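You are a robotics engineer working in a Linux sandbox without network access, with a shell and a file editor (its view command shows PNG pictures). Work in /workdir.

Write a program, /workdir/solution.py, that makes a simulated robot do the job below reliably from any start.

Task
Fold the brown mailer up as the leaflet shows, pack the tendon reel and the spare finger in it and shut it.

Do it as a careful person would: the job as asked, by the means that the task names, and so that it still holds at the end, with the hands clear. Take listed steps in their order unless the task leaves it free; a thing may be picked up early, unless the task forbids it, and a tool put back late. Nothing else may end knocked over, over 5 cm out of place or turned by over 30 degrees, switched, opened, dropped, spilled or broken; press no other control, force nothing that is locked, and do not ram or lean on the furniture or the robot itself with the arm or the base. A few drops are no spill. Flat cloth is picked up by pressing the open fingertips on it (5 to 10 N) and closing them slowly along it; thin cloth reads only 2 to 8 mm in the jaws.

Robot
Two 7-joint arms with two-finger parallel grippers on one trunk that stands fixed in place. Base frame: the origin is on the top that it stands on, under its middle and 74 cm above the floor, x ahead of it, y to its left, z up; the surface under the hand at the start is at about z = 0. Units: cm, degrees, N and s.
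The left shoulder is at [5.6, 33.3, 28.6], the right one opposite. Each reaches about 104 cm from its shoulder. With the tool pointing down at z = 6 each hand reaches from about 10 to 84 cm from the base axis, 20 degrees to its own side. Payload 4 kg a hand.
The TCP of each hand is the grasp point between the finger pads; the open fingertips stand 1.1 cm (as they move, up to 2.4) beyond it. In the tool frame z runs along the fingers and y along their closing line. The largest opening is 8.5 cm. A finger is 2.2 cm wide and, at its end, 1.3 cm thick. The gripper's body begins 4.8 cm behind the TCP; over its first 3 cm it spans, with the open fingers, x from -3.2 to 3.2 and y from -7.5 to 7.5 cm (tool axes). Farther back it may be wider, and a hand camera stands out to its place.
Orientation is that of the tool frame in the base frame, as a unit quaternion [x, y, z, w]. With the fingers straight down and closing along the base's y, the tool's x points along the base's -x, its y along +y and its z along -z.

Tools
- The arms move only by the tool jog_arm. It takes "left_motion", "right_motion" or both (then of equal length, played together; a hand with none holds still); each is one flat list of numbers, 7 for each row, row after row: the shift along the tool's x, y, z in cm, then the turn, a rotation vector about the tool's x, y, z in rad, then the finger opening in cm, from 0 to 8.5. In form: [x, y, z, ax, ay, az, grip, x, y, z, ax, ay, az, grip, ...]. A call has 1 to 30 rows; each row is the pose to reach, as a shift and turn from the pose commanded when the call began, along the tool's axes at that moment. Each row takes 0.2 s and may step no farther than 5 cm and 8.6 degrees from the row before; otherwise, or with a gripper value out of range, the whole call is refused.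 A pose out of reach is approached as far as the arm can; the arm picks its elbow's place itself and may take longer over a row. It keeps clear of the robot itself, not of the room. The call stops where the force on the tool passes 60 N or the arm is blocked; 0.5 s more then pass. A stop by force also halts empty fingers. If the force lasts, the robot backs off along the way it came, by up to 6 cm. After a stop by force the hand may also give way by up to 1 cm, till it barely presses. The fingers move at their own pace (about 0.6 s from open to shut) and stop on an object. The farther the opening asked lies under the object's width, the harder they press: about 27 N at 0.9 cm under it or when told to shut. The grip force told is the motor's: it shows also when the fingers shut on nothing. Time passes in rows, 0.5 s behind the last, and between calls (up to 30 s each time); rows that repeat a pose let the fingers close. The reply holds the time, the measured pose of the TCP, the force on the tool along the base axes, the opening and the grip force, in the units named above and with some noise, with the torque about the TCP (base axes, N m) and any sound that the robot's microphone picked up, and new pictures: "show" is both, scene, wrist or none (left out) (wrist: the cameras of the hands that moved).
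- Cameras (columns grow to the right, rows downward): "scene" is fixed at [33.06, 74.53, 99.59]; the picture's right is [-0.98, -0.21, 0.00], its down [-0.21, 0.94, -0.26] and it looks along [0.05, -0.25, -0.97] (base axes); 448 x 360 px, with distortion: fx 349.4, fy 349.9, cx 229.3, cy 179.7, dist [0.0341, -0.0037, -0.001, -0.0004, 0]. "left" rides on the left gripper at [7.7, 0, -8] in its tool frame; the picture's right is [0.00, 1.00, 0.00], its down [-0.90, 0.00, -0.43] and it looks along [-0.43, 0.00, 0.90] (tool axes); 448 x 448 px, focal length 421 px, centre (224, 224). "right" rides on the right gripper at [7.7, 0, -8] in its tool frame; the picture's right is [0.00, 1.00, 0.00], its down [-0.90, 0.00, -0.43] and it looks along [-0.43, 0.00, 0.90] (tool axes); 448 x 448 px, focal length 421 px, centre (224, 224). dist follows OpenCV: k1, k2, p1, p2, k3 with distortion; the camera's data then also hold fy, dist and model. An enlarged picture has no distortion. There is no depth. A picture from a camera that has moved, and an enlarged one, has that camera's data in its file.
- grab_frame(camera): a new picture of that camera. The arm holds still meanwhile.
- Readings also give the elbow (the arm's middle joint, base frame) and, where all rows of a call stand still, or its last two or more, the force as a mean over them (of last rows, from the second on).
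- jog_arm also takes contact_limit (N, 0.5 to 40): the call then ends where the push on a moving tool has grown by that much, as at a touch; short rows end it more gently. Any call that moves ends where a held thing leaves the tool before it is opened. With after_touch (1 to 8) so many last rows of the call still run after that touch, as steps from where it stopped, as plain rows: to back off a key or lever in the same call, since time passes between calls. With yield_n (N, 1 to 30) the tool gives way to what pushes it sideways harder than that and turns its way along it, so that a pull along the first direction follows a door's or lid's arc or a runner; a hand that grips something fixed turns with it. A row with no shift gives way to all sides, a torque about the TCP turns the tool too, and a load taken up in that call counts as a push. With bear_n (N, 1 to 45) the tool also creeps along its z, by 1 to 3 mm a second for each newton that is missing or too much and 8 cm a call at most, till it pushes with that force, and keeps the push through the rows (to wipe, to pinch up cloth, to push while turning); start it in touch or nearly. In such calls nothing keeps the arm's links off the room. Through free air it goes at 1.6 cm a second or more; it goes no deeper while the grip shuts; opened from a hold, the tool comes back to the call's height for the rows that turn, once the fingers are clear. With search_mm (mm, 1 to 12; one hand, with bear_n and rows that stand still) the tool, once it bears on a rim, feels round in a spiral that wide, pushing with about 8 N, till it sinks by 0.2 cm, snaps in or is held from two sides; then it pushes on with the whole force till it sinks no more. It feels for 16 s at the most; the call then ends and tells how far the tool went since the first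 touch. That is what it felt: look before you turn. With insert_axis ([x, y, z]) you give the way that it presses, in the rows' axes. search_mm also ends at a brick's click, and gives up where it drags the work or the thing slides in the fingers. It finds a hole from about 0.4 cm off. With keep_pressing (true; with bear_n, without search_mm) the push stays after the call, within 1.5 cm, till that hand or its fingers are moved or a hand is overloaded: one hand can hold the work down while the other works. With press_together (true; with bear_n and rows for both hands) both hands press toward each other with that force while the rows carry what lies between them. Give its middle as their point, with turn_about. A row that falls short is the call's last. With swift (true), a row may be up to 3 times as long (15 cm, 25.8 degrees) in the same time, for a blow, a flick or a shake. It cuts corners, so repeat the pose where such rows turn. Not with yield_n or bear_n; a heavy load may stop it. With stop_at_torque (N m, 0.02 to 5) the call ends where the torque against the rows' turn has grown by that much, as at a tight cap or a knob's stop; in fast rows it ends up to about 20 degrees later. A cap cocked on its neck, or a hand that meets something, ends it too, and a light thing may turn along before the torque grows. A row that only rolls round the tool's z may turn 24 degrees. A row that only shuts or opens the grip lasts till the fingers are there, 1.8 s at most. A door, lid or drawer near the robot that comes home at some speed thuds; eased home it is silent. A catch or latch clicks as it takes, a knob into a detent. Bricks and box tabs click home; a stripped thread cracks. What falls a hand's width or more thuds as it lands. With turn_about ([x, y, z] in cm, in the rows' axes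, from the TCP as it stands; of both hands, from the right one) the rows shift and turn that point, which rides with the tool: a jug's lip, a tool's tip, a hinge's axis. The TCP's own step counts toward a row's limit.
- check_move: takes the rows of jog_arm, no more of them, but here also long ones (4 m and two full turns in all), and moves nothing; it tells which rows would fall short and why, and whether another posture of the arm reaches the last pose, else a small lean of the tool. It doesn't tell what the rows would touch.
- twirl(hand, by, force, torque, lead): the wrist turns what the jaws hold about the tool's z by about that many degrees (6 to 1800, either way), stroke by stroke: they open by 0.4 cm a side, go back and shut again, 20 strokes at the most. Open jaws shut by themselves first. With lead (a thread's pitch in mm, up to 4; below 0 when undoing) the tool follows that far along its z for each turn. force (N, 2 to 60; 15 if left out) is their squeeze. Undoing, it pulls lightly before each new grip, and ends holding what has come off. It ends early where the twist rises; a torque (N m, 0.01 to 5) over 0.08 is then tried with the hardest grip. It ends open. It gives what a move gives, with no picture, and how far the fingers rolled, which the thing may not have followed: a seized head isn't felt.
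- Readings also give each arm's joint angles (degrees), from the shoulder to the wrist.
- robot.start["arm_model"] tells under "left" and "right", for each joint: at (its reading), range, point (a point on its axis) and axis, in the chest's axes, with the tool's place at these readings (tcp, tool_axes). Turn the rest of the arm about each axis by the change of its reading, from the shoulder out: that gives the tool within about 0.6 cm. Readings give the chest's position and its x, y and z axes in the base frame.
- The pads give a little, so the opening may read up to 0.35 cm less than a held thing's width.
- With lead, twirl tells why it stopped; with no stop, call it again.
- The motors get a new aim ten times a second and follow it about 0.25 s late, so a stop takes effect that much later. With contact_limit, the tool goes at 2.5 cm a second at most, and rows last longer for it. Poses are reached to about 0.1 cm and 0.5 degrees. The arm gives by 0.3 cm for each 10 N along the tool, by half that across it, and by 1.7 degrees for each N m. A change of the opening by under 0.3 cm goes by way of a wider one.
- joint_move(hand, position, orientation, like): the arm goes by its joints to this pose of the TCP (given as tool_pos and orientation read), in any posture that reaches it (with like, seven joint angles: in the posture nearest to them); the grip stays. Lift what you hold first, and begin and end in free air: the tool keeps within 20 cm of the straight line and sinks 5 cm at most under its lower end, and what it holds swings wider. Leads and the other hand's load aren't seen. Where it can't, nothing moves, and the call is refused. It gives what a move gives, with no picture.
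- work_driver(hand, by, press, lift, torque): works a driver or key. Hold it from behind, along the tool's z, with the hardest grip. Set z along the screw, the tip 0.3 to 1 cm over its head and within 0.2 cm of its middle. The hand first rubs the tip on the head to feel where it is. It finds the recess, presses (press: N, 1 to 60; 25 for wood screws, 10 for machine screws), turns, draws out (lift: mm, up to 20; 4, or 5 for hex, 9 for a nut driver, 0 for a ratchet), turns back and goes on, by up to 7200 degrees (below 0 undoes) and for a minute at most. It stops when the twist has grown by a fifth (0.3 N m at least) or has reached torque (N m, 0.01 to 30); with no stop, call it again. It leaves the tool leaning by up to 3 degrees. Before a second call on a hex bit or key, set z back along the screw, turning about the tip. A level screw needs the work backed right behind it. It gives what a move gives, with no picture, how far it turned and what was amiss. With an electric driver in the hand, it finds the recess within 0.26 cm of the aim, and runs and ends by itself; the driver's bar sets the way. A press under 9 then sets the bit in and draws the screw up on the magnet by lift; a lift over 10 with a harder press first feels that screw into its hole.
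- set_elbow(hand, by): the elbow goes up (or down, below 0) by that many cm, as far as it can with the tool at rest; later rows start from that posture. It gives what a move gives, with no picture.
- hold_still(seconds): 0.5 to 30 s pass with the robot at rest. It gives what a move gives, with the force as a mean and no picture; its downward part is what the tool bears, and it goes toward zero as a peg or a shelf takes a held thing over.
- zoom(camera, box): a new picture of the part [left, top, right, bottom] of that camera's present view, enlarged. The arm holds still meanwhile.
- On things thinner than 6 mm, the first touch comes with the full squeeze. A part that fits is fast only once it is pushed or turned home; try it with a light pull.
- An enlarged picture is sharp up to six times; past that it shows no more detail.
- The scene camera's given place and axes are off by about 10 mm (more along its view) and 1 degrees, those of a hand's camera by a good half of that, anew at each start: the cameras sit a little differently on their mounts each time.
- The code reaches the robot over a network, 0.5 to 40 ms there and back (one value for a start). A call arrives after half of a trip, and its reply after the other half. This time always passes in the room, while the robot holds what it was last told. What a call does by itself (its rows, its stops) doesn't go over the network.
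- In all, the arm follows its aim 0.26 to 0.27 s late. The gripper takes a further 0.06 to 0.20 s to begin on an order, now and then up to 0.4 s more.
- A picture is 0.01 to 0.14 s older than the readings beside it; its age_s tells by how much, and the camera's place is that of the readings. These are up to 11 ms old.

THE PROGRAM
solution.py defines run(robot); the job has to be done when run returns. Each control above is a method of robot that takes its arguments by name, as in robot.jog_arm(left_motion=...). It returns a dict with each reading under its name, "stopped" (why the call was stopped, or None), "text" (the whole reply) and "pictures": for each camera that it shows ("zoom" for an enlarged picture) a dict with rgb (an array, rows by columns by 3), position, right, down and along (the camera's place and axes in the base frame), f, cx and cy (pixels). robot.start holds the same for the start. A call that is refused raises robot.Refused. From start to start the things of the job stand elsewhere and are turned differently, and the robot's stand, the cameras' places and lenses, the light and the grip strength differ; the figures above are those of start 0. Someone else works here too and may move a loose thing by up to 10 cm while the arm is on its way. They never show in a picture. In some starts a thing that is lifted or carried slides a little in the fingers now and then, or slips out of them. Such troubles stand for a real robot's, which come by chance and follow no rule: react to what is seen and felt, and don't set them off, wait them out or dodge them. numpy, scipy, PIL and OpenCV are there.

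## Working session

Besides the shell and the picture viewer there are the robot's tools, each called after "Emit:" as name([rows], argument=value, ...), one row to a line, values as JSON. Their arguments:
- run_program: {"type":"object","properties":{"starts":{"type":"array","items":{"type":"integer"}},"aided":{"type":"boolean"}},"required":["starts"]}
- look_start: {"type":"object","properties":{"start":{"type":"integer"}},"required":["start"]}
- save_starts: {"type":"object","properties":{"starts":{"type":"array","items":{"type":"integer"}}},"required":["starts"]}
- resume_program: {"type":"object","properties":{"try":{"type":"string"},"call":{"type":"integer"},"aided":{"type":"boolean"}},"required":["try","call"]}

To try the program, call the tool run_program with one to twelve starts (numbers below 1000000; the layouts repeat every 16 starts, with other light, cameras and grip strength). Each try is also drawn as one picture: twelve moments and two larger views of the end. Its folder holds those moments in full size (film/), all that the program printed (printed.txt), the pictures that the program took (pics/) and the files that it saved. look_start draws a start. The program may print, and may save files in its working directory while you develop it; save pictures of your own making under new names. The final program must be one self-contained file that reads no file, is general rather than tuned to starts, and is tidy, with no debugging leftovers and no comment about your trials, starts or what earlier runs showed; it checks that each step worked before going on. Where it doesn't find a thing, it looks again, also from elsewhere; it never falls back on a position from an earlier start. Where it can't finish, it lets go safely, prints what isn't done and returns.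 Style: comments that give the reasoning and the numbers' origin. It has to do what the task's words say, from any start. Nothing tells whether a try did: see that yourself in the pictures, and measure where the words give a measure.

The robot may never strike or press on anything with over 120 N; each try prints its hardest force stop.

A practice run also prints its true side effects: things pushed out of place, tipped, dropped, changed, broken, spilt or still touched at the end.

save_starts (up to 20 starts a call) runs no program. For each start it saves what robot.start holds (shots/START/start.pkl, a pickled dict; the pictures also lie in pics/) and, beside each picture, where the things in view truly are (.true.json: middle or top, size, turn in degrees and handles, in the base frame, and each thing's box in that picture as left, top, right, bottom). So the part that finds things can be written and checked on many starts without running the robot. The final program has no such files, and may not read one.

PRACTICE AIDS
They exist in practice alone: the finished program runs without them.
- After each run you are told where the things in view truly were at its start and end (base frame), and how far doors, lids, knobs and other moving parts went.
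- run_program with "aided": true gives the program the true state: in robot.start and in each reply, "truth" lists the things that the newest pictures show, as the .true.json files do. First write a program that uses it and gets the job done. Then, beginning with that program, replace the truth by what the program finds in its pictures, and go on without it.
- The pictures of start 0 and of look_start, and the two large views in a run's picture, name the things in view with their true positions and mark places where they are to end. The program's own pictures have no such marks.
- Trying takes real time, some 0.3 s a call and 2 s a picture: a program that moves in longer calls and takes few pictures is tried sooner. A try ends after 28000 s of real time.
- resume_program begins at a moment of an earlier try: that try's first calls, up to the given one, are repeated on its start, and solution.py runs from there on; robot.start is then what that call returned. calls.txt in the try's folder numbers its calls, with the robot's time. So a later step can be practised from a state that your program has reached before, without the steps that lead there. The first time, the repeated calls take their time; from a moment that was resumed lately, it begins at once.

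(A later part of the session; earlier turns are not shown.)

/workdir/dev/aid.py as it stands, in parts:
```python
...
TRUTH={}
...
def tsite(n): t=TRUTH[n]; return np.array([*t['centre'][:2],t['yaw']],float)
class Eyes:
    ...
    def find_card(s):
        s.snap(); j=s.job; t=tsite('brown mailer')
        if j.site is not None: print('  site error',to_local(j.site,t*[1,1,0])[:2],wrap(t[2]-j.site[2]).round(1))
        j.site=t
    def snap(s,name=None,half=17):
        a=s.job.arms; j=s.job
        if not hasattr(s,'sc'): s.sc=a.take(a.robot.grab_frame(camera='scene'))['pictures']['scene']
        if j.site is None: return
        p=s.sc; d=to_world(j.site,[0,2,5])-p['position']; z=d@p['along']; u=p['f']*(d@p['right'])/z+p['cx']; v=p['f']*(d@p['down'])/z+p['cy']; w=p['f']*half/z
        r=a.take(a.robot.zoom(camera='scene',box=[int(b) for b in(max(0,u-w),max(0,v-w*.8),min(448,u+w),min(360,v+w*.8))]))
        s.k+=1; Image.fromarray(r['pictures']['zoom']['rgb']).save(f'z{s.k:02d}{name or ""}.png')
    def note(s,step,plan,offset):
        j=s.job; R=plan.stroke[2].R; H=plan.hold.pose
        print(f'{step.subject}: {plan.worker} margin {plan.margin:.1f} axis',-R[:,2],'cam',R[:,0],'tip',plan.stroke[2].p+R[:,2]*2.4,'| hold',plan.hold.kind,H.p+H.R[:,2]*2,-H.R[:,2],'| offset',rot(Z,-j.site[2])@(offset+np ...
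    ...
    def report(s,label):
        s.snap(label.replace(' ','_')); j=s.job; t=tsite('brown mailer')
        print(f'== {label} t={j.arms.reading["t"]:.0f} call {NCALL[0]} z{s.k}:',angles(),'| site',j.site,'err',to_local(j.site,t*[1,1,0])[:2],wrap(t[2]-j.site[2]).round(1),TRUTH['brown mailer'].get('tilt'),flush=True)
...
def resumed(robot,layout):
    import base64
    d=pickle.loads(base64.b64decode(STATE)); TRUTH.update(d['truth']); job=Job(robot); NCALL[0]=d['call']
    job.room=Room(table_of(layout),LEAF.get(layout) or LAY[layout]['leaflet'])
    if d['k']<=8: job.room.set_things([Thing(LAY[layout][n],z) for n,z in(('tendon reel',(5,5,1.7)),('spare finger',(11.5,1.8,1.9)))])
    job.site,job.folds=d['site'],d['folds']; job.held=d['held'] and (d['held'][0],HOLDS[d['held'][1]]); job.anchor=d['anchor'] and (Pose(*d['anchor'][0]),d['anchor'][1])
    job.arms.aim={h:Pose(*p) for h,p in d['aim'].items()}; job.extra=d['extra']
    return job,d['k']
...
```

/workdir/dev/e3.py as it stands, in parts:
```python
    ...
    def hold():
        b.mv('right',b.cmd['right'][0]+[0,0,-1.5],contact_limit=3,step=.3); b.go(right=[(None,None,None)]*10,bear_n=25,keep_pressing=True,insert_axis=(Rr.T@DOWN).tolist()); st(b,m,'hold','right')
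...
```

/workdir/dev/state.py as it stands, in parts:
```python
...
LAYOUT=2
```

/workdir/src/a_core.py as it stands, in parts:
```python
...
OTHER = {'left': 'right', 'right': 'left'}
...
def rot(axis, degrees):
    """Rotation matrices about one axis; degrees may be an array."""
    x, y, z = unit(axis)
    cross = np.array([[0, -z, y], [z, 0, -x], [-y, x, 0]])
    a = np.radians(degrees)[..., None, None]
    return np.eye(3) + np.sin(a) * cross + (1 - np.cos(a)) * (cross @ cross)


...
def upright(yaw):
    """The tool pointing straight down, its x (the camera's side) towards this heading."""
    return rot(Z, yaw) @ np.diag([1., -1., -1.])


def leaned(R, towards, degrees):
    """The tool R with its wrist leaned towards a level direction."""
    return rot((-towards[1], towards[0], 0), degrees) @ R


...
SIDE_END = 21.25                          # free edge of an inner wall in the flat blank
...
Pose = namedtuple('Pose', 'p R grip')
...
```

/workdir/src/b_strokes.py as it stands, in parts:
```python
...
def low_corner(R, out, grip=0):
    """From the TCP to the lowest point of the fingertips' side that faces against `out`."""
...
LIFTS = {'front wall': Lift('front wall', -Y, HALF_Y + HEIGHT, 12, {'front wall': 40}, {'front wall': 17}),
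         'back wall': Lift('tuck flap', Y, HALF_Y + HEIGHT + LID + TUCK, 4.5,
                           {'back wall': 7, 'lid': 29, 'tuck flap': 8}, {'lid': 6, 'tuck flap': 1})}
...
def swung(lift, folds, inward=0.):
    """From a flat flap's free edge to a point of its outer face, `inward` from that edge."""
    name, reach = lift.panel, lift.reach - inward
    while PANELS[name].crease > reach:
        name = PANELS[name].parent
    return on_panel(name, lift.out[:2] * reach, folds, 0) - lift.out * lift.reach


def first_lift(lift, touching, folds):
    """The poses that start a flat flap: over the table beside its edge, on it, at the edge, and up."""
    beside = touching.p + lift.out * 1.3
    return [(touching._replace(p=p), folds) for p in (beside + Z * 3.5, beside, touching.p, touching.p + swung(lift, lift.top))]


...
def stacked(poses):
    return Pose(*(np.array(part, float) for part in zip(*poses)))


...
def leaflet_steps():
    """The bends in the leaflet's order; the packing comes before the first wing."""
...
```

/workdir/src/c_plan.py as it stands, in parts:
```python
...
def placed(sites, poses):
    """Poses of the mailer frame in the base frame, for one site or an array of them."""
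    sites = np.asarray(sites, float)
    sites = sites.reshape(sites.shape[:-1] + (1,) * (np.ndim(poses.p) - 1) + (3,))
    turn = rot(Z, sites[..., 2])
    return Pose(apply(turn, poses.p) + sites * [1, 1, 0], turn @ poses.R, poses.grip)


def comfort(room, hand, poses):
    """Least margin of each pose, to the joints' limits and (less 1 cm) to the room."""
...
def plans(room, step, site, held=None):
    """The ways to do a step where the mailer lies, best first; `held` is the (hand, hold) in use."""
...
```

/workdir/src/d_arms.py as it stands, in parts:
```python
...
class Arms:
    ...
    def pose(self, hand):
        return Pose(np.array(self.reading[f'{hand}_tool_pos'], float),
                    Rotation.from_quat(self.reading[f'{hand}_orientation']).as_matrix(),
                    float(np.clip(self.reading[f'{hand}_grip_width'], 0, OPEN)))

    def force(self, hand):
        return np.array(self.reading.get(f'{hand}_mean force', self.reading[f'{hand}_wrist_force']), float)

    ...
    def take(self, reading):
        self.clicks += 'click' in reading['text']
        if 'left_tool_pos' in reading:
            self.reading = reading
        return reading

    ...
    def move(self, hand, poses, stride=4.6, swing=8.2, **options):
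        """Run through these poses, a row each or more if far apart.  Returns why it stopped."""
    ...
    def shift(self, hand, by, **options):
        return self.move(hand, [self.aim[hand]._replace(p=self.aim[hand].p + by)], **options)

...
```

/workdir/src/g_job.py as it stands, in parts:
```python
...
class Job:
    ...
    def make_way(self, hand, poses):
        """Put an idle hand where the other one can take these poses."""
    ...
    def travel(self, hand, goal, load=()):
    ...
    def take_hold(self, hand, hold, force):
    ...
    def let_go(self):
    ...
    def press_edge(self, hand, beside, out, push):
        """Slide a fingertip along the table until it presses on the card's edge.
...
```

Emit:
resume_program(try="034_start2", call=22, aided=true)

```text
start 2: the program crashed; ended at 345 s after 134 calls; force stops 0; side effects: wh mailer front is still touched; picture: runs/035_start2/film.png
truly, at the start (base frame, cm): brown mailer middle [27.5, 43.4, 0.1], turned -108.0 degrees; tendon reel middle [49.2, 59.3, 0.9], turned 172.0 degrees; brown mailer inside top [27.9, 43.3, 0.3], turned -108.0 degrees; spare finger middle [38.3, 64.7, 1.0], turned -44.0 degrees; brown mailer back wall middle [35.3, 40.9, 0.1], turned to -0.0 degrees (shut 90.0, open 0.0); leaflet middle [57.6, 15.3, 13.3], turned -138.0 degrees; brown mailer left back ear middle [38.4, 51.0, 0.1], turned to 0.0 degrees (shut 90.0, open 0.0); brown mailer lid middle [42.9, 38.4, 0.1], turned to -0.0 degrees (shut 90.0, open 0.0); brown mailer left lid wing middle [46.0, 47.8, 0.1], turned to 0.0 degrees (shut 90.0, open 0.0); brown mailer left outer wall middle [31.2, 54.6, 0.1], turned to -0.0 degrees (shut 90.0, open 0.0); brown mailer left wall top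 middle [32.2, 57.7, 0.1], turned to -0.0 degrees (shut 90.0, open 0.0); brown mailer tuck flap middle [50.2, 36.0, 0.1], turned to -0.0 degrees (shut 90.0, open 0.0); brown mailer right back ear middle [31.8, 30.8, 0.1], turned to 0.0 degrees (shut 90.0, open 0.0); brown mailer right lid wing middle [39.8, 28.9, 0.1], turned to 0.0 degrees (shut 90.0, open 0.0); brown mailer left inner wall middle [33.2, 60.8, 0.1], turned to -0.0 degrees (shut 90.0, open 0.0); brown mailer front wall middle [19.8, 45.9, 0.1], turned to 0.0 degrees (shut 90.0, open 0.0)
truly, at the end (base frame, cm): brown mailer middle [35.0, 33.5, 0.1], turned 32.0 degrees; tendon reel middle [49.2, 59.3, 0.9], turned 172.0 degrees; brown mailer inside top [34.8, 33.9, 0.3], turned 32.0 degrees; spare finger middle [38.3, 64.7, 1.0], turned -44.0 degrees; brown mailer right front ear middle [44.6, 35.8, 3.0], turned to 65.1 degrees (shut 90.0, open 0.0); brown mailer front wall middle [37.7, 29.2, 3.1], turned to 90.2 degrees (shut 90.0, open 0.0); brown mailer left inner wall middle [19.5, 23.9, 0.2], turned to -0.2 degrees (shut 90.0, open 0.0); brown mailer right outer wall middle [45.0, 39.7, 0.1], turned to 0.1 degrees (shut 90.0, open 0.0); brown mailer right back ear middle [40.5, 42.7, 3.6], turned to 63.7 degrees (shut 90.0, open 0.0); brown mailer left wall top middle [22.2, 25.6, 0.2], turned to -0.4 degrees (shut 90.0, open 0.0); brown mailer right wall top middle [47.9, 41.5, 0.1], turned to 0.8 degrees (shut 90.0, open 0.0); brown mailer back wall middle [31.5, 39.3, 2.7], turned to 58.1 degrees (shut 90.0, open 0.0); brown mailer right inner wall middle [50.6, 43.1, 0.2], turned to 0.8 degrees (shut 90.0, open 0.0); brown mailer left outer wall middle [25.0, 27.4, 0.2], turned to 0.4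 degrees (shut 90.0, open 0.0); brown mailer left front ear middle [28.5, 25.7, 3.0], turned to 55.2 degrees (shut 90.0, open 0.0); brown mailer right lid wing middle [38.4, 47.0, 10.1], turned to 0.0 degrees (shut 90.0, open 0.0)
truly, parts that move: brown mailer back wall turns from 90 (shut) to 0 (open) degrees: -0 at the start, -0.3 to 124.4 on the way, 58.1 at the end; brown mailer left back ear turns from 90 (shut) to 0 (open) degrees: 0 at the start, 0 to 113.9 on the way, 58.3 at the end; brown mailer lid turns from 90 (shut) to 0 (open) degrees: -0 at the start, -0 to 39.1 on the way, 16 at the end; brown mailer left lid wing turns from 90 (shut) to 0 (open) degrees: 0 at the start, 0 to 0.1 on the way, 0.1 at the end; brown mailer left outer wall turns from 90 (shut) to 0 (open) degrees: -0 at the start, -0.1 to 0.6 on the way, 0.4 at the end; brown mailer left wall top turns from 90 (shut) to 0 (open) degrees: -0 at the start, -0.7 to -0 on the way, -0.4 at the end; brown mailer tuck flap turns from 90 (shut) to 0 (open) degrees: -0 at the start, -0 to 8.1 on the way, 1.3 at the end; brown mailer right back ear turns from 90 (shut) to 0 (open) degrees: 0 at the start, 0 to 63.9 on the way, 63.7 at the end
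e
  site error [1.21 0.05] -0.1
right back ear: left margin 2.3 axis [0.59 0.21 0.78] cam [ 0.81 -0.15 -0.57] tip [11.39  6.59  2.21] | hold flap [-17.57   0.     0.26] [-0.34 -0.    0.94] | offset [0. 0. 0.] call 98
== right back ear t=255 call 100 z5: bw=56 fw=70 lbe=58 lfe=55 liw=1 lid=16 rbe=64 rfe=-1 tf=1 | site [35.06 33.09 31.75] err [-0.07 -0.18] 0.3 0
right front ear: left margin 2.1 axis [ 0.31 -0.    0.95] cam [-0. -1.  0.] tip [11.82 -6.24  2.58] | hold flap [-17.57   0.     0.26] [-0.34 -0.    0.94] | offset [0. 0. 0.] call 101
== right front ear t=264 call 103 z6: bw=56 fw=70 lbe=58 lfe=55 liw=1 lwt=-1 lid=16 rbe=64 rfe=65 riw=1 rwt=1 tf=1 | site [34.96 33.26 32.19] err [-0.08 -0.02] 0.8 0
   stop: stopped in row 5 (right hand): the held thing left the tool; the commanded pose is now the measured one
 [h-0.01 [ 0.4 -0.3  0.7] ] [h-0.03 [-3.1 -0.   3.1] ] [h-0.03 [-4.3  0.4  4. ] ] [top [-0.1  0.1  0.2] bw=58 fw=90 lbe=58 lfe=55 lid=16 rbe=64 rfe=65 riw=1 rwt=1 tf=1] [rest [-0.1 -0.4  0.7] bw=58 fw=90 lbe=58 lfe=55 lid=16 rbe=64 rfe=65 riw=1 rwt=1 tf=1]
 [h0.04 [-0.5 -0.2 -0.7] ] [h-0.03 [-3.3  0.   3.1] ] [h-0.01 [-4.5  0.1  3.5] ] [top [ 0.1 -0.   0.3] bw=58 fw=90 lbe=58 lfe=55 lid=16 rbe=64 rfe=65 riw=1 rwt=1 tf=1] [rest [0.1 0.8 0.7] bw=58 fw=90 lbe=58 lfe=55 lid=16 rbe=64 rfe=65 riw=1 rwt=1 tf=1]
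 [h0.00 [ 0.3 -0.8 -0.6] ] [h-0.01 [-2.9 -0.2  2.7] ] [h0.00 [-4.5  0.2  3.6] ] [top [ 0.2 -0.3  0.2] bw=58 fw=90 lbe=58 lfe=55 lid=16 rbe=64 rfe=65 riw=1 rwt=1 tf=1] [rest [-0.4 -0.1 -0.1] bw=58 fw=90 lbe=58 lfe=55 lid=16 rbe=64 rfe=65 riw=1 rwt=1 tf=1]
 [h0.03 [ 0.8 -0.2  0.2] ] [h0.01 [-3.   0.3  2.7] ] [h0.00 [-4.   0.2  3.1] ] [top [-0.  -0.   0.2] bw=58 fw=90 lbe=58 lfe=55 lid=16 rbe=64 rfe=65 riw=1 rwt=1 tf=1] [rest [-0.5  0.1  0.1] bw=58 fw=90 lbe=58 lfe=55 lid=16 rbe=64 rfe=65 riw=1 rwt=1 tf=1]
Traceback (most recent call last):
  File "solution.py", line 1387, in run
    job.bend(step,steps[k:8]); job.eyes.report(step.subject); save(job,k+1)
    ~~~~~~~~^^^^^^^^^^^^^^^^^
  File "solution.py", line 1291, in bend
    self.stroke(step, plan)
    ~~~~~~~~~~~^^^^^^^^^^^^
  File "solution.py", line 1254, in stroke
    raise Trouble('the edge kept slipping off the finger')
<run_path>.Trouble: the edge kept slipping off the finger
```

```bash
cd /workdir && head -32 runs/035_start2/printed.txt | cut -c1-330; ls runs/035_start2; ./sheet v/a.png 3 0.75 runs/035_start2/z0[1-6]*.png
```

```text
   stop: stopped in row 5 (right hand): the held thing left the tool; the commanded pose is now the measured one
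 [h0.01 [-0.2  2.2  4.3] ] [h0.03 [0.1 1.7 2.3] ] [h0.03 [0.1 4.  2.1] ] [top [0.4 4.3 2.5] bw=8 fw=70 lfe=-1 lid=27 rfe=-1 riw=1 rwt=-1 tf=8] [rest [-0.4 -0.3  0. ] fw=70 lfe=-1 lid=7 rfe=-1 riw=1 rwt=-1 tf=1]
 [again [0.1 1.7 0.5] ]back wall: left margin 2.3 axis [-0.47 -0.15  0.87] cam [ 0.   -0.98 -0.17] tip [ 4.44 27.67  0.52] | hold flap [17.63 -0.04  0.39] [0.3  0.17 0.94] | offset [ 0.03 -0.5   0.03] call 47
   6/47 z0 F [-0.8  1.3  0.5] err [-0.1  -0.12 -0.01] g 0.01 bw=12 fw=70 lfe=-1 lid=30 rfe=-1 riw=1 rwt=-1 tf=6
   12/47 z0 F [ 0.5  1.2 -0.2] err [-0.01 -0.09  0.02] g 0.01 bw=37 fw=70 lfe=-1 lid=38 rfe=-1 riw=1 rwt=-1 tf=6
   18/47 z0 F [ 0.9 -0.2  0.4] err [-0.05 -0.14 -0.2 ] g 0.01 bw=64 fw=70 lfe=-1 lid=39 rfe=-1 riw=1 row=-1 tf=5
   24/47 z0 F [0.6 1.5 0.9] err [-0.06 -0.32 -0.2 ] g 0.01 bw=92 fw=70 lfe=-1 lid=36 rfe=-1 riw=1 rwt=-1 tf=4
   30/47 z0 F [ 0.6  0.6 -0.1] err [-0.01 -0.39 -0.05] g 0.01 bw=124 fw=70 lfe=-1 lid=33 rfe=-1 riw=1 rwt=-1 tf=4
   36/47 z0 F [-0.2  0.3  0.5] err [-0.09 -0.23 -0.26] g 0.01 bw=124 fw=70 lfe=-1 lid=29 rfe=-1 riw=1 rwt=-1 tf=3
   42/47 z0 F [-0.2  0.3  0.3] err [-0.09 -0.02 -0.16] g 0.01 bw=84 fw=70 lfe=-1 lid=22 rfe=-1 riw=1 rwt=-1 tf=2
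   47/47 z0 F [-0.1 -0.1  0. ] err [-0.46 -0.18 -0.19] g 0.01 bw=64 fw=70 lfe=-1 lid=18 rfe=-1 riw=1 rwt=-1 tf=2
== back wall t=103 call 57 z1: bw=64 fw=70 lfe=-1 lid=18 rfe=-1 riw=1 rwt=-1 tf=2 | site [  27.89   44.15 -107.77] err [ 0.8  -0.36] -0.2 0
left back ear: left margin 1.6 axis [-0.59 -0.21  0.78] cam [0.57 0.58 0.58] tip [-11.92   6.91   2.55] | hold flap [17.63 -0.04  0.39] [0.3  0.17 0.94] | offset [0. 0. 0.] call 59
   6/26 z1 F [0.6 0.4 0.9] err [-0.03 -0.07 -0.17] g 0.01 bw=64 fw=70 lbe=34 lfe=-1 lid=18 rfe=-1 riw=1 rwt=-1 tf=2
   12/26 z1 F [-0.5  0.4 -0.3] err [-0.1  -0.09 -0.27] g 0.01 bw=68 fw=70 lbe=84 lfe=-1 lid=18 rfe=-1 riw=1 rwt=-1 tf=2
   18/26 z1 F [-0.8 -0.1  0.2] err [-0.12 -0.25 -0.13] g 0.01 bw=63 fw=70 lbe=114 lfe=-1 lid=18 rfe=-1 riw=1 rwt=-1 tf=2
   24/26 z1 F [-0.6 -0.6 -0.5] err [-0.09 -0.05 -0.16] g 0.01 bw=61 fw=70 lbe=59 lfe=-1 lid=18 rfe=-1 riw=1 rwt=-1 tf=2
   26/26 z1 F [ 0.5  0.9 -0.5] err [-0.28  0.02 -0.03] g 0.01 bw=61 fw=70 lbe=59 lfe=-1 lid=18 rfe=-1 riw=1 rwt=-1 tf=2
== left back ear t=126 call 65 z2: bw=61 fw=70 lbe=59 lfe=-1 lid=18 rfe=-1 riw=1 rwt=-1 tf=2 | site [  27.98   44.14 -108.03] err [ 0.79 -0.35] 0.0 0
left front ear: left margin 3.0 axis [-0.31 -0.    0.95] cam [-0. -1. -0.] tip [-11.82  -6.24   2.58] | hold flap [17.63 -0.04  0.39] [0.3  0.17 0.94] | offset [0. 0. 0.] call 67
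== left front ear t=146 call 69 z3: bw=61 fw=70 lbe=59 lfe=56 lid=18 rfe=-1 riw=1 rwt=-1 tf=2 | site [  27.98   44.15 -108.02] err [ 0.8  -0.35] 0.0 0
   stop: stopped in row 5 (right hand): the held thing left the tool; the commanded pose is now the measured one
  site error [1.21 0.05] -0.1
right back ear: left margin 2.3 axis [0.59 0.21 0.78] cam [ 0.81 -0.15 -0.57] tip [11.39  6.59  2.21] | hold flap [-17.57   0.     0.26] [-0.34 -0.    0.94] | offset [0. 0. 0.] call 98
== right back ear t=255 call 100 z5: bw=56 fw=70 lbe=58 lfe=55 liw=1 lid=16 rbe=64 rfe=-1 tf=1 | site [35.06 33.09 31.75] err [-0.07 -0.18] 0.3 0
right front ear: left margin 2.1 axis [ 0.31 -0.    0.95] cam [-0. -1.  0.] tip [11.82 -6.24  2.58] | hold flap [-17.57   0.     0.26] [-0.34 -0.    0.94] | offset [0. 0. 0.] call 101
== right front ear t=264 call 103 z6: bw=56 fw=70 lbe=58 lfe=55 liw=1 lwt=-1 lid=16 rbe=64 rfe=65 riw=1 rwt=1 tf=1 | site [34.96 33.26 32.19] err [-0.08 -0.02] 0.8 0
   stop: stopped in row 5 (right hand): the held thing left the tool; the commanded pose is now the measured one
 [h-0.01 [ 0.4 -0.3  0.7] ] [h-0.03 [-3.1 -0.   3.1] ] [h-0.03 [-4.3  0.4  4. ] ] [top [-0.1  0.1  0.2] bw=58 fw=90 lbe=58 lfe=55 lid=16 rbe=64 rfe=65 riw=1 rwt=1 tf=1] [rest [-0.1 -0.4  0.7] bw=58 fw=90 lbe=58 lfe=55 lid=16 rbe=64 rfe=65 riw=1 rwt=1 tf=1]
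 [h0.04 [-0.5 -0.2 -0.7] ] [h-0.03 [-3.3  0.   3.1] ] [h-0.01 [-4.5  0.1  3.5] ] [top [ 0.1 -0.   0.3] bw=58 fw=90 lbe=58 lfe=55 lid=16 rbe=64 rfe=65 riw=1 rwt=1 tf=1] [rest [0.1 0.8 0.7] bw=58 fw=90 lbe=58 lfe=55 lid=16 rbe=64 rfe=65 riw=1 rwt=1 tf=1]
 [h0.00 [ 0.3 -0.8 -0.6] ] [h-0.01 [-2.9 -0.2  2.7] ] [h0.00 [-4.5  0.2  3.6] ] [top [ 0.2 -0.3  0.2] bw=58 fw=90 lbe=58 lfe=55 lid=16 rbe=64 rfe=65 riw=1 rwt=1 tf=1] [rest [-0.4 -0.1 -0.1] bw=58 fw=90 lbe=58 lfe=55 lid=16 rbe=64 rfe=65 riw=1 rwt=1 tf=1]
 [h0.03 [ 0.8 -0.2  0.2] ] [h0.01 [-3.   0.3  2.7] ] [h0.00 [-4.   0.2  3.1] ] [top [-0.  -0.   0.2] bw=58 fw=90 lbe=58 lfe=55 lid=16 rbe=64 rfe=65 riw=1 rwt=1 tf=1] [rest [-0.5  0.1  0.1] bw=58 fw=90 lbe=58 lfe=55 lid=16 rbe=64 rfe=65 riw=1 rwt=1 tf=1]
calls.txt
film
film.png
pics
printed.txt
solution.py
state2.pkl
state3.pkl
state4.pkl
state5.pkl
state6.pkl
z01back_wall.png
z02left_back_ear.png
z03left_front_ear.png
z04.png
z05right_back_ear.png
z06right_front_ear.png
```

View /workdir/v/a.png

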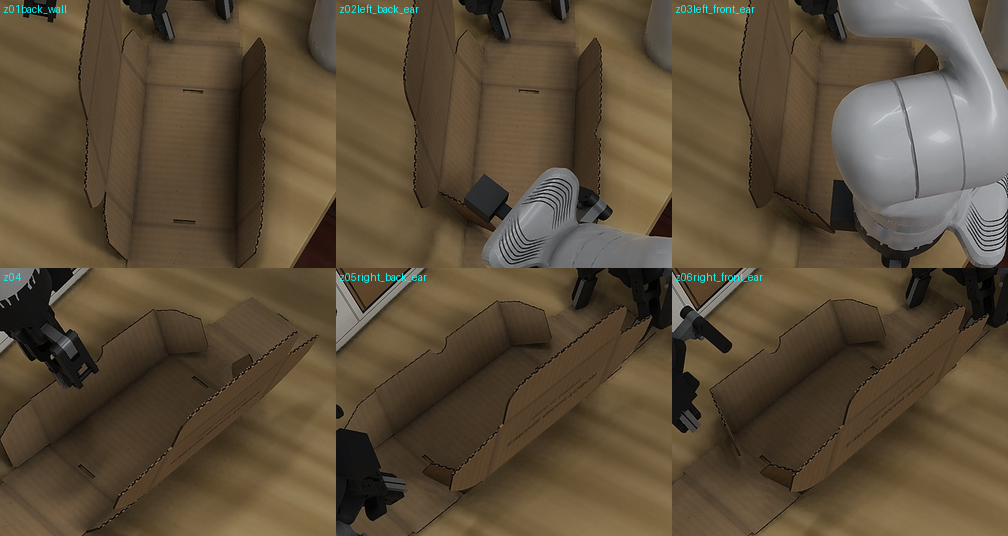

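```bash
cd /workdir && cat > dev/m5.py <<'EOF'
def run(robot):
    job,k0=resumed(robot,LAYOUT); step=leaflet_steps()[6]; arms=job.arms
    plan=next(plans(job.room,step,job.site)); hand=plan.worker; job.eyes.note(step,plan,0); job.let_go()
    job.make_way(hand,placed(job.site,stacked([plan.hold.hover,plan.hold.pose]))); job.take_hold(OTHER[hand],plan.hold,36)
    job.eyes.report('held')
    path=[placed(job.site,p) for p in plan.stroke]; job.travel(hand,path[0])
    lift=LIFTS['left']; turn=rot(Z,job.site[2]); out=turn@lift.out
    def look():
        r=arms.take(robot.grab_frame(camera=hand)); job.eyes.snap()
        return [TRUTH['left '+n]['now'] for n in('outer wall','wall top','inner wall')]
    job.press_edge(hand,path[1],out,7); p0=arms.pose(hand).p; edge=arms.aim[hand]; give=7/22; last=0
    print('felt',(p0-path[2].p)@turn,'grip',arms.pose(hand).grip,look())
    for a in (.04,.1,.2,.35,.5,.7,1):
        arc=[edge._replace(p=edge.p+out*give+turn@swung(lift,{n:v*b for n,v in lift.top.items()},give)) for b in np.linspace(last,a,3)[1:]]; last=a
        arms.move(hand,arc); f=arms.force(hand)@turn; d=(arms.pose(hand).p-p0)@turn; t=look()
        print(a,'true',t,'F',f.round(1),'moved',d,'grip %.2f'%arms.pose(hand).grip,tsite('brown mailer'))
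        if abs(f[0])<1: break
    arms.shift(hand,out*2)
EOF
./rs runs/035_start2 6 dev/m5.py
```

```text
resume 035_start2 call 103
```

Emit:
resume_program(try="035_start2", call=103, aided=true)

```text
start 2: the program ran to its end; ended at 307 s after 35 calls; force stops 0; side effects: wh mailer front is still touched; picture: runs/036_start2/film.png
truly, at the start (base frame, cm): brown mailer middle [27.5, 43.4, 0.1], turned -108.0 degrees; tendon reel middle [49.2, 59.3, 0.9], turned 172.0 degrees; brown mailer inside top [27.9, 43.3, 0.3], turned -108.0 degrees; spare finger middle [38.3, 64.7, 1.0], turned -44.0 degrees; brown mailer back wall middle [35.3, 40.9, 0.1], turned to -0.0 degrees (shut 90.0, open 0.0); leaflet middle [57.6, 15.3, 13.3], turned -138.0 degrees; brown mailer left back ear middle [38.4, 51.0, 0.1], turned to 0.0 degrees (shut 90.0, open 0.0); brown mailer lid middle [42.9, 38.4, 0.1], turned to -0.0 degrees (shut 90.0, open 0.0); brown mailer left lid wing middle [46.0, 47.8, 0.1], turned to 0.0 degrees (shut 90.0, open 0.0); brown mailer left outer wall middle [31.2, 54.6, 0.1], turned to -0.0 degrees (shut 90.0, open 0.0); brown mailer left wall top middle [32.2, 57.7, 0.1], turned to -0.0 degrees (shut 90.0, open 0.0); brown mailer tuck flap middle [50.2, 36.0, 0.1], turned to -0.0 degrees (shut 90.0, open 0.0); brown mailer right back ear middle [31.8, 30.8, 0.1], turned to 0.0 degrees (shut 90.0, open 0.0); brown mailer right lid wing middle [39.8, 28.9, 0.1], turned to 0.0 degrees (shut 90.0, open 0.0); brown mailer left inner wall middle [33.2, 60.8, 0.1], turned to -0.0 degrees (shut 90.0, open 0.0); brown mailer front wall middle [19.8, 45.9, 0.1], turned to 0.0 degrees (shut 90.0, open 0.0)
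truly, at the end (base frame, cm): brown mailer middle [34.7, 33.9, 0.1], turned 32.0 degrees; tendon reel middle [49.2, 59.3, 0.9], turned 172.0 degrees; brown mailer inside top [34.5, 34.2, 0.3], turned 32.0 degrees; spare finger middle [38.3, 64.7, 1.0], turned -44.0 degrees; brown mailer right front ear middle [44.4, 36.1, 3.0], turned to 61.5 degrees (shut 90.0, open 0.0); brown mailer front wall middle [37.4, 29.5, 3.1], turned to 89.6 degrees (shut 90.0, open 0.0); brown mailer left inner wall middle [19.1, 24.2, 0.2], turned to -0.2 degrees (shut 90.0, open 0.0); brown mailer right outer wall middle [44.7, 40.0, 0.1], turned to 0.1 degrees (shut 90.0, open 0.0); brown mailer right back ear middle [40.1, 43.0, 3.6], turned to 62.8 degrees (shut 90.0, open 0.0); brown mailer left wall top middle [21.9, 25.9, 0.2], turned to -0.4 degrees (shut 90.0, open 0.0); brown mailer right wall top middle [47.5, 41.8, 0.1], turned to 0.9 degrees (shut 90.0, open 0.0); brown mailer back wall middle [31.2, 39.6, 2.7], turned to 58.1 degrees (shut 90.0, open 0.0); brown mailer left outer wall middle [24.7, 27.7, 0.2], turned to 0.3 degrees (shut 90.0, open 0.0); brown mailer right inner wall middle [50.2, 43.5, 0.2], turned to 0.9 degrees (shut 90.0, open 0.0); brown mailer left front ear middle [28.2, 25.9, 3.0], turned to 55.3 degrees (shut 90.0, open 0.0); brown mailer right lid wing middle [38.1, 47.3, 10.1], turned to 0.0 degrees (shut 90.0, open 0.0)
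truly, parts that move: brown mailer back wall turns from 90 (shut) to 0 (open) degrees: -0 at the start, -0.3 to 123.8 on the way, 58.1 at the end; brown mailer left back ear turns from 90 (shut) to 0 (open) degrees: 0 at the start, 0 to 111.5 on the way, 57 at the end; brown mailer lid turns from 90 (shut) to 0 (open) degrees: -0 at the start, -0 to 39.7 on the way, 16.4 at the end; brown mailer left lid wing turns from 90 (shut) to 0 (open) degrees: 0 at the start, 0 to 0.1 on the way, 0.1 at the end; brown mailer left outer wall turns from 90 (shut) to 0 (open) degrees: -0 at the start, -0.1 to 4.9 on the way, 0.3 at the end; brown mailer left wall top turns from 90 (shut) to 0 (open) degrees: -0 at the start, -0.8 to 7.5 on the way, -0.4 at the end; brown mailer tuck flap turns from 90 (shut) to 0 (open) degrees: -0 at the start, -0 to 8.2 on the way, 1.3 at the end; brown mailer right back ear turns from 90 (shut) to 0 (open) degrees: 0 at the start, 0 to 63 on the way, 62.8 at the end
left: right margin 1.5 axis [-0.   -0.21  0.98] cam [ 0.   -0.98 -0.21] tip [-24.67  -1.04  -0.18] | hold pinch [ 5.6  -5.1   3.39] [ 0.26 -0.    0.97] | offset [0. 0. 0.] call 103
   stop: stopped in row 5 (right hand): the held thing left the tool; the commanded pose is now the measured one
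== held t=287 call 113 z1: bw=58 fw=90 lbe=57 lfe=55 lid=16 rbe=63 rfe=62 riw=1 rwt=1 tf=1 | site [34.52 33.73 31.53] err [0.24 0.05] -0.5 0
 [h-0.01 [-0.9 -0.6  0.6] ] [h-0.02 [-3.4 -0.4  3.1] ] [h0.00 [-5.   0.2  3.2] ]felt [1.05 0.15 0.04] grip 5.54 [0.6, 0.5, 0.4]
0.04 true [0.7, 0.9, 0.9] F [-2.   0.5  0.4] moved [ 0.21 -0.    0.05] grip 5.52 [34.8 33.9 32. ]
0.1 true [1.5, 2.0, 1.8] F [-3.1  1.3  0. ] moved [ 0.19 -0.13  0.46] grip 5.52 [34.8 33.9 32. ]
0.2 true [2.8, 4.0, 3.8] F [-3.4 -0.2 -0.4] moved [ 0.23 -0.15  1.17] grip 5.52 [34.8 33.9 32. ]
0.35 true [4.9, 7.5, 7.2] F [-2.6  0.4  0.6] moved [ 0.44 -0.13  2.37] grip 5.52 [34.8 33.9 32. ]
0.5 true [0.3, -0.4, -0.2] F [-0.2 -0.5  0.6] moved [ 0.89 -0.09  3.47] grip 5.41 [34.6 33.8 32. ]
```

```bash
cd /workdir && cat > dev/m5.py <<'EOF'
def run(robot):
    job,k0=resumed(robot,LAYOUT); step=leaflet_steps()[6]; arms=job.arms
    plan=next(plans(job.room,step,job.site)); hand=plan.worker; job.let_go()
    job.make_way(hand,placed(job.site,stacked([plan.hold.hover,plan.hold.pose]))); job.take_hold(OTHER[hand],plan.hold,36)
    job.eyes.find_card(); job.eyes.probe=lambda *a:None
    lift=LIFTS['left']; turn=rot(Z,job.site[2]); out=turn@lift.out
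    def look():
        r=arms.take(robot.grab_frame(camera=hand))
        if TRUTH['left inner wall']['at']!=arms.reading['t']: job.eyes.snap()
        return [TRUTH['left '+n]['now'] for n in('outer wall','wall top','inner wall')]
    for grip,cam,lean,push in ((5.4,-90,0,7),(0,-90,0,6),(0,180,12,6),(0,180,0,6),(0,0,0,6)):
        R=leaned(upright(cam),Y,-lean); T=Pose(lift.out*SIDE_END-Y*2.2-low_corner(R,lift.out,grip),R,grip)
        path=[placed(job.site,p) for p,_ in first_lift(lift,T,{})]
        c=comfort(job.room,hand,stacked(path)).min(); print('variant',grip,cam,lean,'comfort %.1f'%c)
        if c<-0.5: continue
        job.travel(hand,path[0])
        job.press_edge(hand,path[1],out,push); p0=arms.pose(hand).p; edge=arms.aim[hand]; give=push/22; last=0
        print('  felt',(p0-path[2].p)@turn,'F',(arms.force(hand)@turn).round(1),'grip',arms.pose(hand).grip)
        for a in (.2,.35,.45,.55,.65,.75):
            arc=[edge._replace(p=edge.p+out*give+turn@swung(lift,{n:v*b for n,v in lift.top.items()},give)) for b in np.linspace(last,a,4)[1:]]; last=a
            arms.move(hand,arc+arc[-1:]*2); f=arms.force(hand)@turn; d=(arms.pose(hand).p-p0)@turn; t=look()
            print('  ',a,t,'F',f.round(1),'moved',d,'edge',swung(lift,dict(zip(lift.top,t))))
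            if sum(t)<4: break
        arms.shift(hand,out*2.5); arms.move(hand,[path[0]]); print('   rest',look())
EOF
./rs runs/035_start2 6 dev/m5.py
```

```text
resume 035_start2 call 103
```

Emit:
resume_program(try="035_start2", call=103, aided=true)

```text
start 2: the program crashed; ended at 387 s after 121 calls; force stops 0; side effects: wh mailer front is still touched; picture: runs/037_start2/film.png
truly, at the start (base frame, cm): brown mailer middle [27.5, 43.4, 0.1], turned -108.0 degrees; tendon reel middle [49.2, 59.3, 0.9], turned 172.0 degrees; brown mailer inside top [27.9, 43.3, 0.3], turned -108.0 degrees; spare finger middle [38.3, 64.7, 1.0], turned -44.0 degrees; brown mailer back wall middle [35.3, 40.9, 0.1], turned to -0.0 degrees (shut 90.0, open 0.0); leaflet middle [57.6, 15.3, 13.3], turned -138.0 degrees; brown mailer left back ear middle [38.4, 51.0, 0.1], turned to 0.0 degrees (shut 90.0, open 0.0); brown mailer lid middle [42.9, 38.4, 0.1], turned to -0.0 degrees (shut 90.0, open 0.0); brown mailer left lid wing middle [46.0, 47.8, 0.1], turned to 0.0 degrees (shut 90.0, open 0.0); brown mailer left outer wall middle [31.2, 54.6, 0.1], turned to -0.0 degrees (shut 90.0, open 0.0); brown mailer left wall top middle [32.2, 57.7, 0.1], turned to -0.0 degrees (shut 90.0, open 0.0); brown mailer tuck flap middle [50.2, 36.0, 0.1], turned to -0.0 degrees (shut 90.0, open 0.0); brown mailer right back ear middle [31.8, 30.8, 0.1], turned to 0.0 degrees (shut 90.0, open 0.0); brown mailer right lid wing middle [39.8, 28.9, 0.1], turned to 0.0 degrees (shut 90.0, open 0.0); brown mailer left inner wall middle [33.2, 60.8, 0.1], turned to -0.0 degrees (shut 90.0, open 0.0); brown mailer front wall middle [19.8, 45.9, 0.1], turned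 to 0.0 degrees (shut 90.0, open 0.0)
truly, at the end (base frame, cm): brown mailer middle [33.8, 33.4, 0.1], turned 32.0 degrees; tendon reel middle [49.2, 59.3, 0.9], turned 172.0 degrees; brown mailer inside top [33.6, 33.8, 0.3], turned 32.0 degrees; spare finger middle [38.3, 64.7, 1.0], turned -44.0 degrees; brown mailer right front ear middle [43.5, 35.7, 3.0], turned to 61.4 degrees (shut 90.0, open 0.0); brown mailer front wall middle [36.5, 29.1, 3.1], turned to 89.7 degrees (shut 90.0, open 0.0); brown mailer left inner wall middle [18.2, 23.8, 0.5], turned to -1.2 degrees (shut 90.0, open 0.0); brown mailer right outer wall middle [43.8, 39.6, 0.2], turned to 0.5 degrees (shut 90.0, open 0.0); brown mailer left wall top middle [21.0, 25.5, 0.2], turned to 6.3 degrees (shut 90.0, open 0.0); brown mailer right back ear middle [39.2, 42.7, 3.6], turned to 62.5 degrees (shut 90.0, open 0.0); brown mailer right wall top middle [46.6, 41.3, 0.2], turned to 0.8 degrees (shut 90.0, open 0.0); brown mailer left outer wall middle [23.8, 27.3, 0.1], turned to 0.0 degrees (shut 90.0, open 0.0); brown mailer right inner wall middle [49.3, 43.0, 0.3], turned to 0.9 degrees (shut 90.0, open 0.0); brown mailer left front ear middle [27.3, 25.5, 3.0], turned to 55.4 degrees (shut 90.0, open 0.0); brown mailer back wall middle [30.2, 39.2, 2.7], turned to 56.9 degrees (shut 90.0, open 0.0); brown mailer left back ear middle [22.9, 32.7, 3.6], turned to 56.9 degrees (shut 90.0, open 0.0)
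truly, parts that move: brown mailer back wall turns from 90 (shut) to 0 (open) degrees: -0 at the start, -0 to 61.6 on the way, 56.9 at the end; brown mailer left back ear turns from 90 (shut) to 0 (open) degrees: 0 at the start, 0 to 57 on the way, 56.9 at the end; brown mailer lid turns from 90 (shut) to 0 (open) degrees: -0 at the start, -0 to 16.6 on the way, 16.4 at the end; brown mailer left lid wing turns from 90 (shut) to 0 (open) degrees: 0 at the start, 0 to 0.1 on the way, 0.1 at the end; brown mailer left outer wall turns from 90 (shut) to 0 (open) degrees: -0 at the start, -0 to 5.7 on the way, 0 at the end; brown mailer left wall top turns from 90 (shut) to 0 (open) degrees: -0 at the start, -0.8 to 25.1 on the way, 6.3 at the end; brown mailer tuck flap turns from 90 (shut) to 0 (open) degrees: -0 at the start, -0 to 1.3 on the way, 1.3 at the end; brown mailer right back ear turns from 90 (shut) to 0 (open) degrees: 0 at the start, 0 to 63 on the way, 62.5 at the end
 F [-0.2  0.1 -0. ] moved [ 1.3  -0.05  4.46] edge [0.   0.   0.04]
   rest [0.5, 0.4, -1.1]
variant 0 -90 0 comfort 5.3
  felt [-0.14 -0.01  0.  ] F [-5.7 -0.6  4.5] grip 0.01
   0.2 [0.3, 6.9, 5.0] F [-3.9  0.1  0.4] moved [ 0.21 -0.06  1.22] edge [0.11 0.   1.36]
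   0.35 [3.9, 8.8, 6.7] F [-2.8  0.3  0.3] moved [ 0.38 -0.05  2.4 ] edge [0.32 0.   2.51]
   0.45 [4.6, 11.5, 9.4] F [-2.6 -0.1  0.4] moved [ 0.64 -0.03  3.14] edge [0.57 0.   3.2 ]
   0.55 [5.0, 15.0, 12.4] F [-2.2  0.3  0.5] moved [ 0.96 -0.06  3.83] edge [0.91 0.   3.91]
   0.65 [-0.0, 1.1, -0.9] F [-0.1 -0.2 -0.4] moved [ 1.25 -0.02  4.57] edge [-0.    0.    0.03]
   rest [0.0, 1.1, -0.9]
variant 0 180 12 comfort 1.9
  felt [ 0.19 -0.07  0.  ] F [-5.8 -0.4  4.4] grip 0.01
   0.2 [1.2, 5.9, 3.4] F [-3.8  0.2  0.2] moved [0.19 0.   1.18] edge [0.08 0.   1.28]
   0.35 [2.3, 9.7, 7.0] F [-3.8  0.2  0.6] moved [0.43 0.   2.17] edge [0.3  0.   2.29]
   0.45 [4.8, 11.5, 8.7] F [-3.1  0.7  0.6] moved [0.6  0.   3.06] edge [0.55 0.   3.18]
   0.55 [5.0, 15.2, 12.1] F [-2.8  0.   0.5] moved [0.93 0.01 3.79] edge [0.91 0.   3.91]
   0.65 [5.5, 19.8, 14.3] F [-2.   0.6  0.1] moved [ 1.31 -0.04  4.53] edge [1.36 0.   4.62]
   0.75 [5.7, 25.1, 13.6] F [-1.   0.6 -0.3] moved [ 1.57 -0.18  5.08] edge [1.72 0.   5.07]
   rest [-0.0, 6.2, -1.3]
variant 0 180 0 comfort 2.7
  felt [ 0.19  0.08 -0.01] F [-6.  -0.1  5. ] grip 0.01
   0.2 [0.2, 13.0, 3.9] F [-3.1  0.8  0.5] moved [ 0.23 -0.13  1.27] edge [0.24 0.   1.9 ]
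   0.35 [2.8, 16.0, 6.2] F [-2.3  0.6  0.7] moved [ 0.46 -0.15  2.38] edge [0.54 0.   2.99]
   0.45 [5.1, 17.7, 7.5] F [-0.8  0.3 -0.2] moved [ 0.64 -0.13  3.21] edge [0.82 0.   3.76]
   0.55 [5.5, 20.0, 8.9] F [-0.9  0.2 -0.7] moved [ 0.9  -0.13  3.83] edge [1.05 0.   4.19]
   0.65 [5.7, 22.0, 10.5] F [-1.1  0.1 -0.3] moved [ 1.17 -0.11  4.46] edge [1.29 0.   4.55]
   0.75 [0.0, 6.3, -1.2] F [-0.1  0.3  0.2] moved [ 1.56 -0.08  5.16] edge [0.02 0.   0.59]
   rest [0.0, 6.3, -1.2]
variant 0 0 0 comfort 2.7
Traceback (most recent call last):
  File "solution.py", line 1396, in run
    job.travel(hand,path[0])
    ~~~~~~~~~~^^^^^^^^^^^^^^
  File "solution.py", line 1097, in travel
    raise Trouble(f'no free way for the {hand} hand')
<run_path>.Trouble: no free way for the right hand
```

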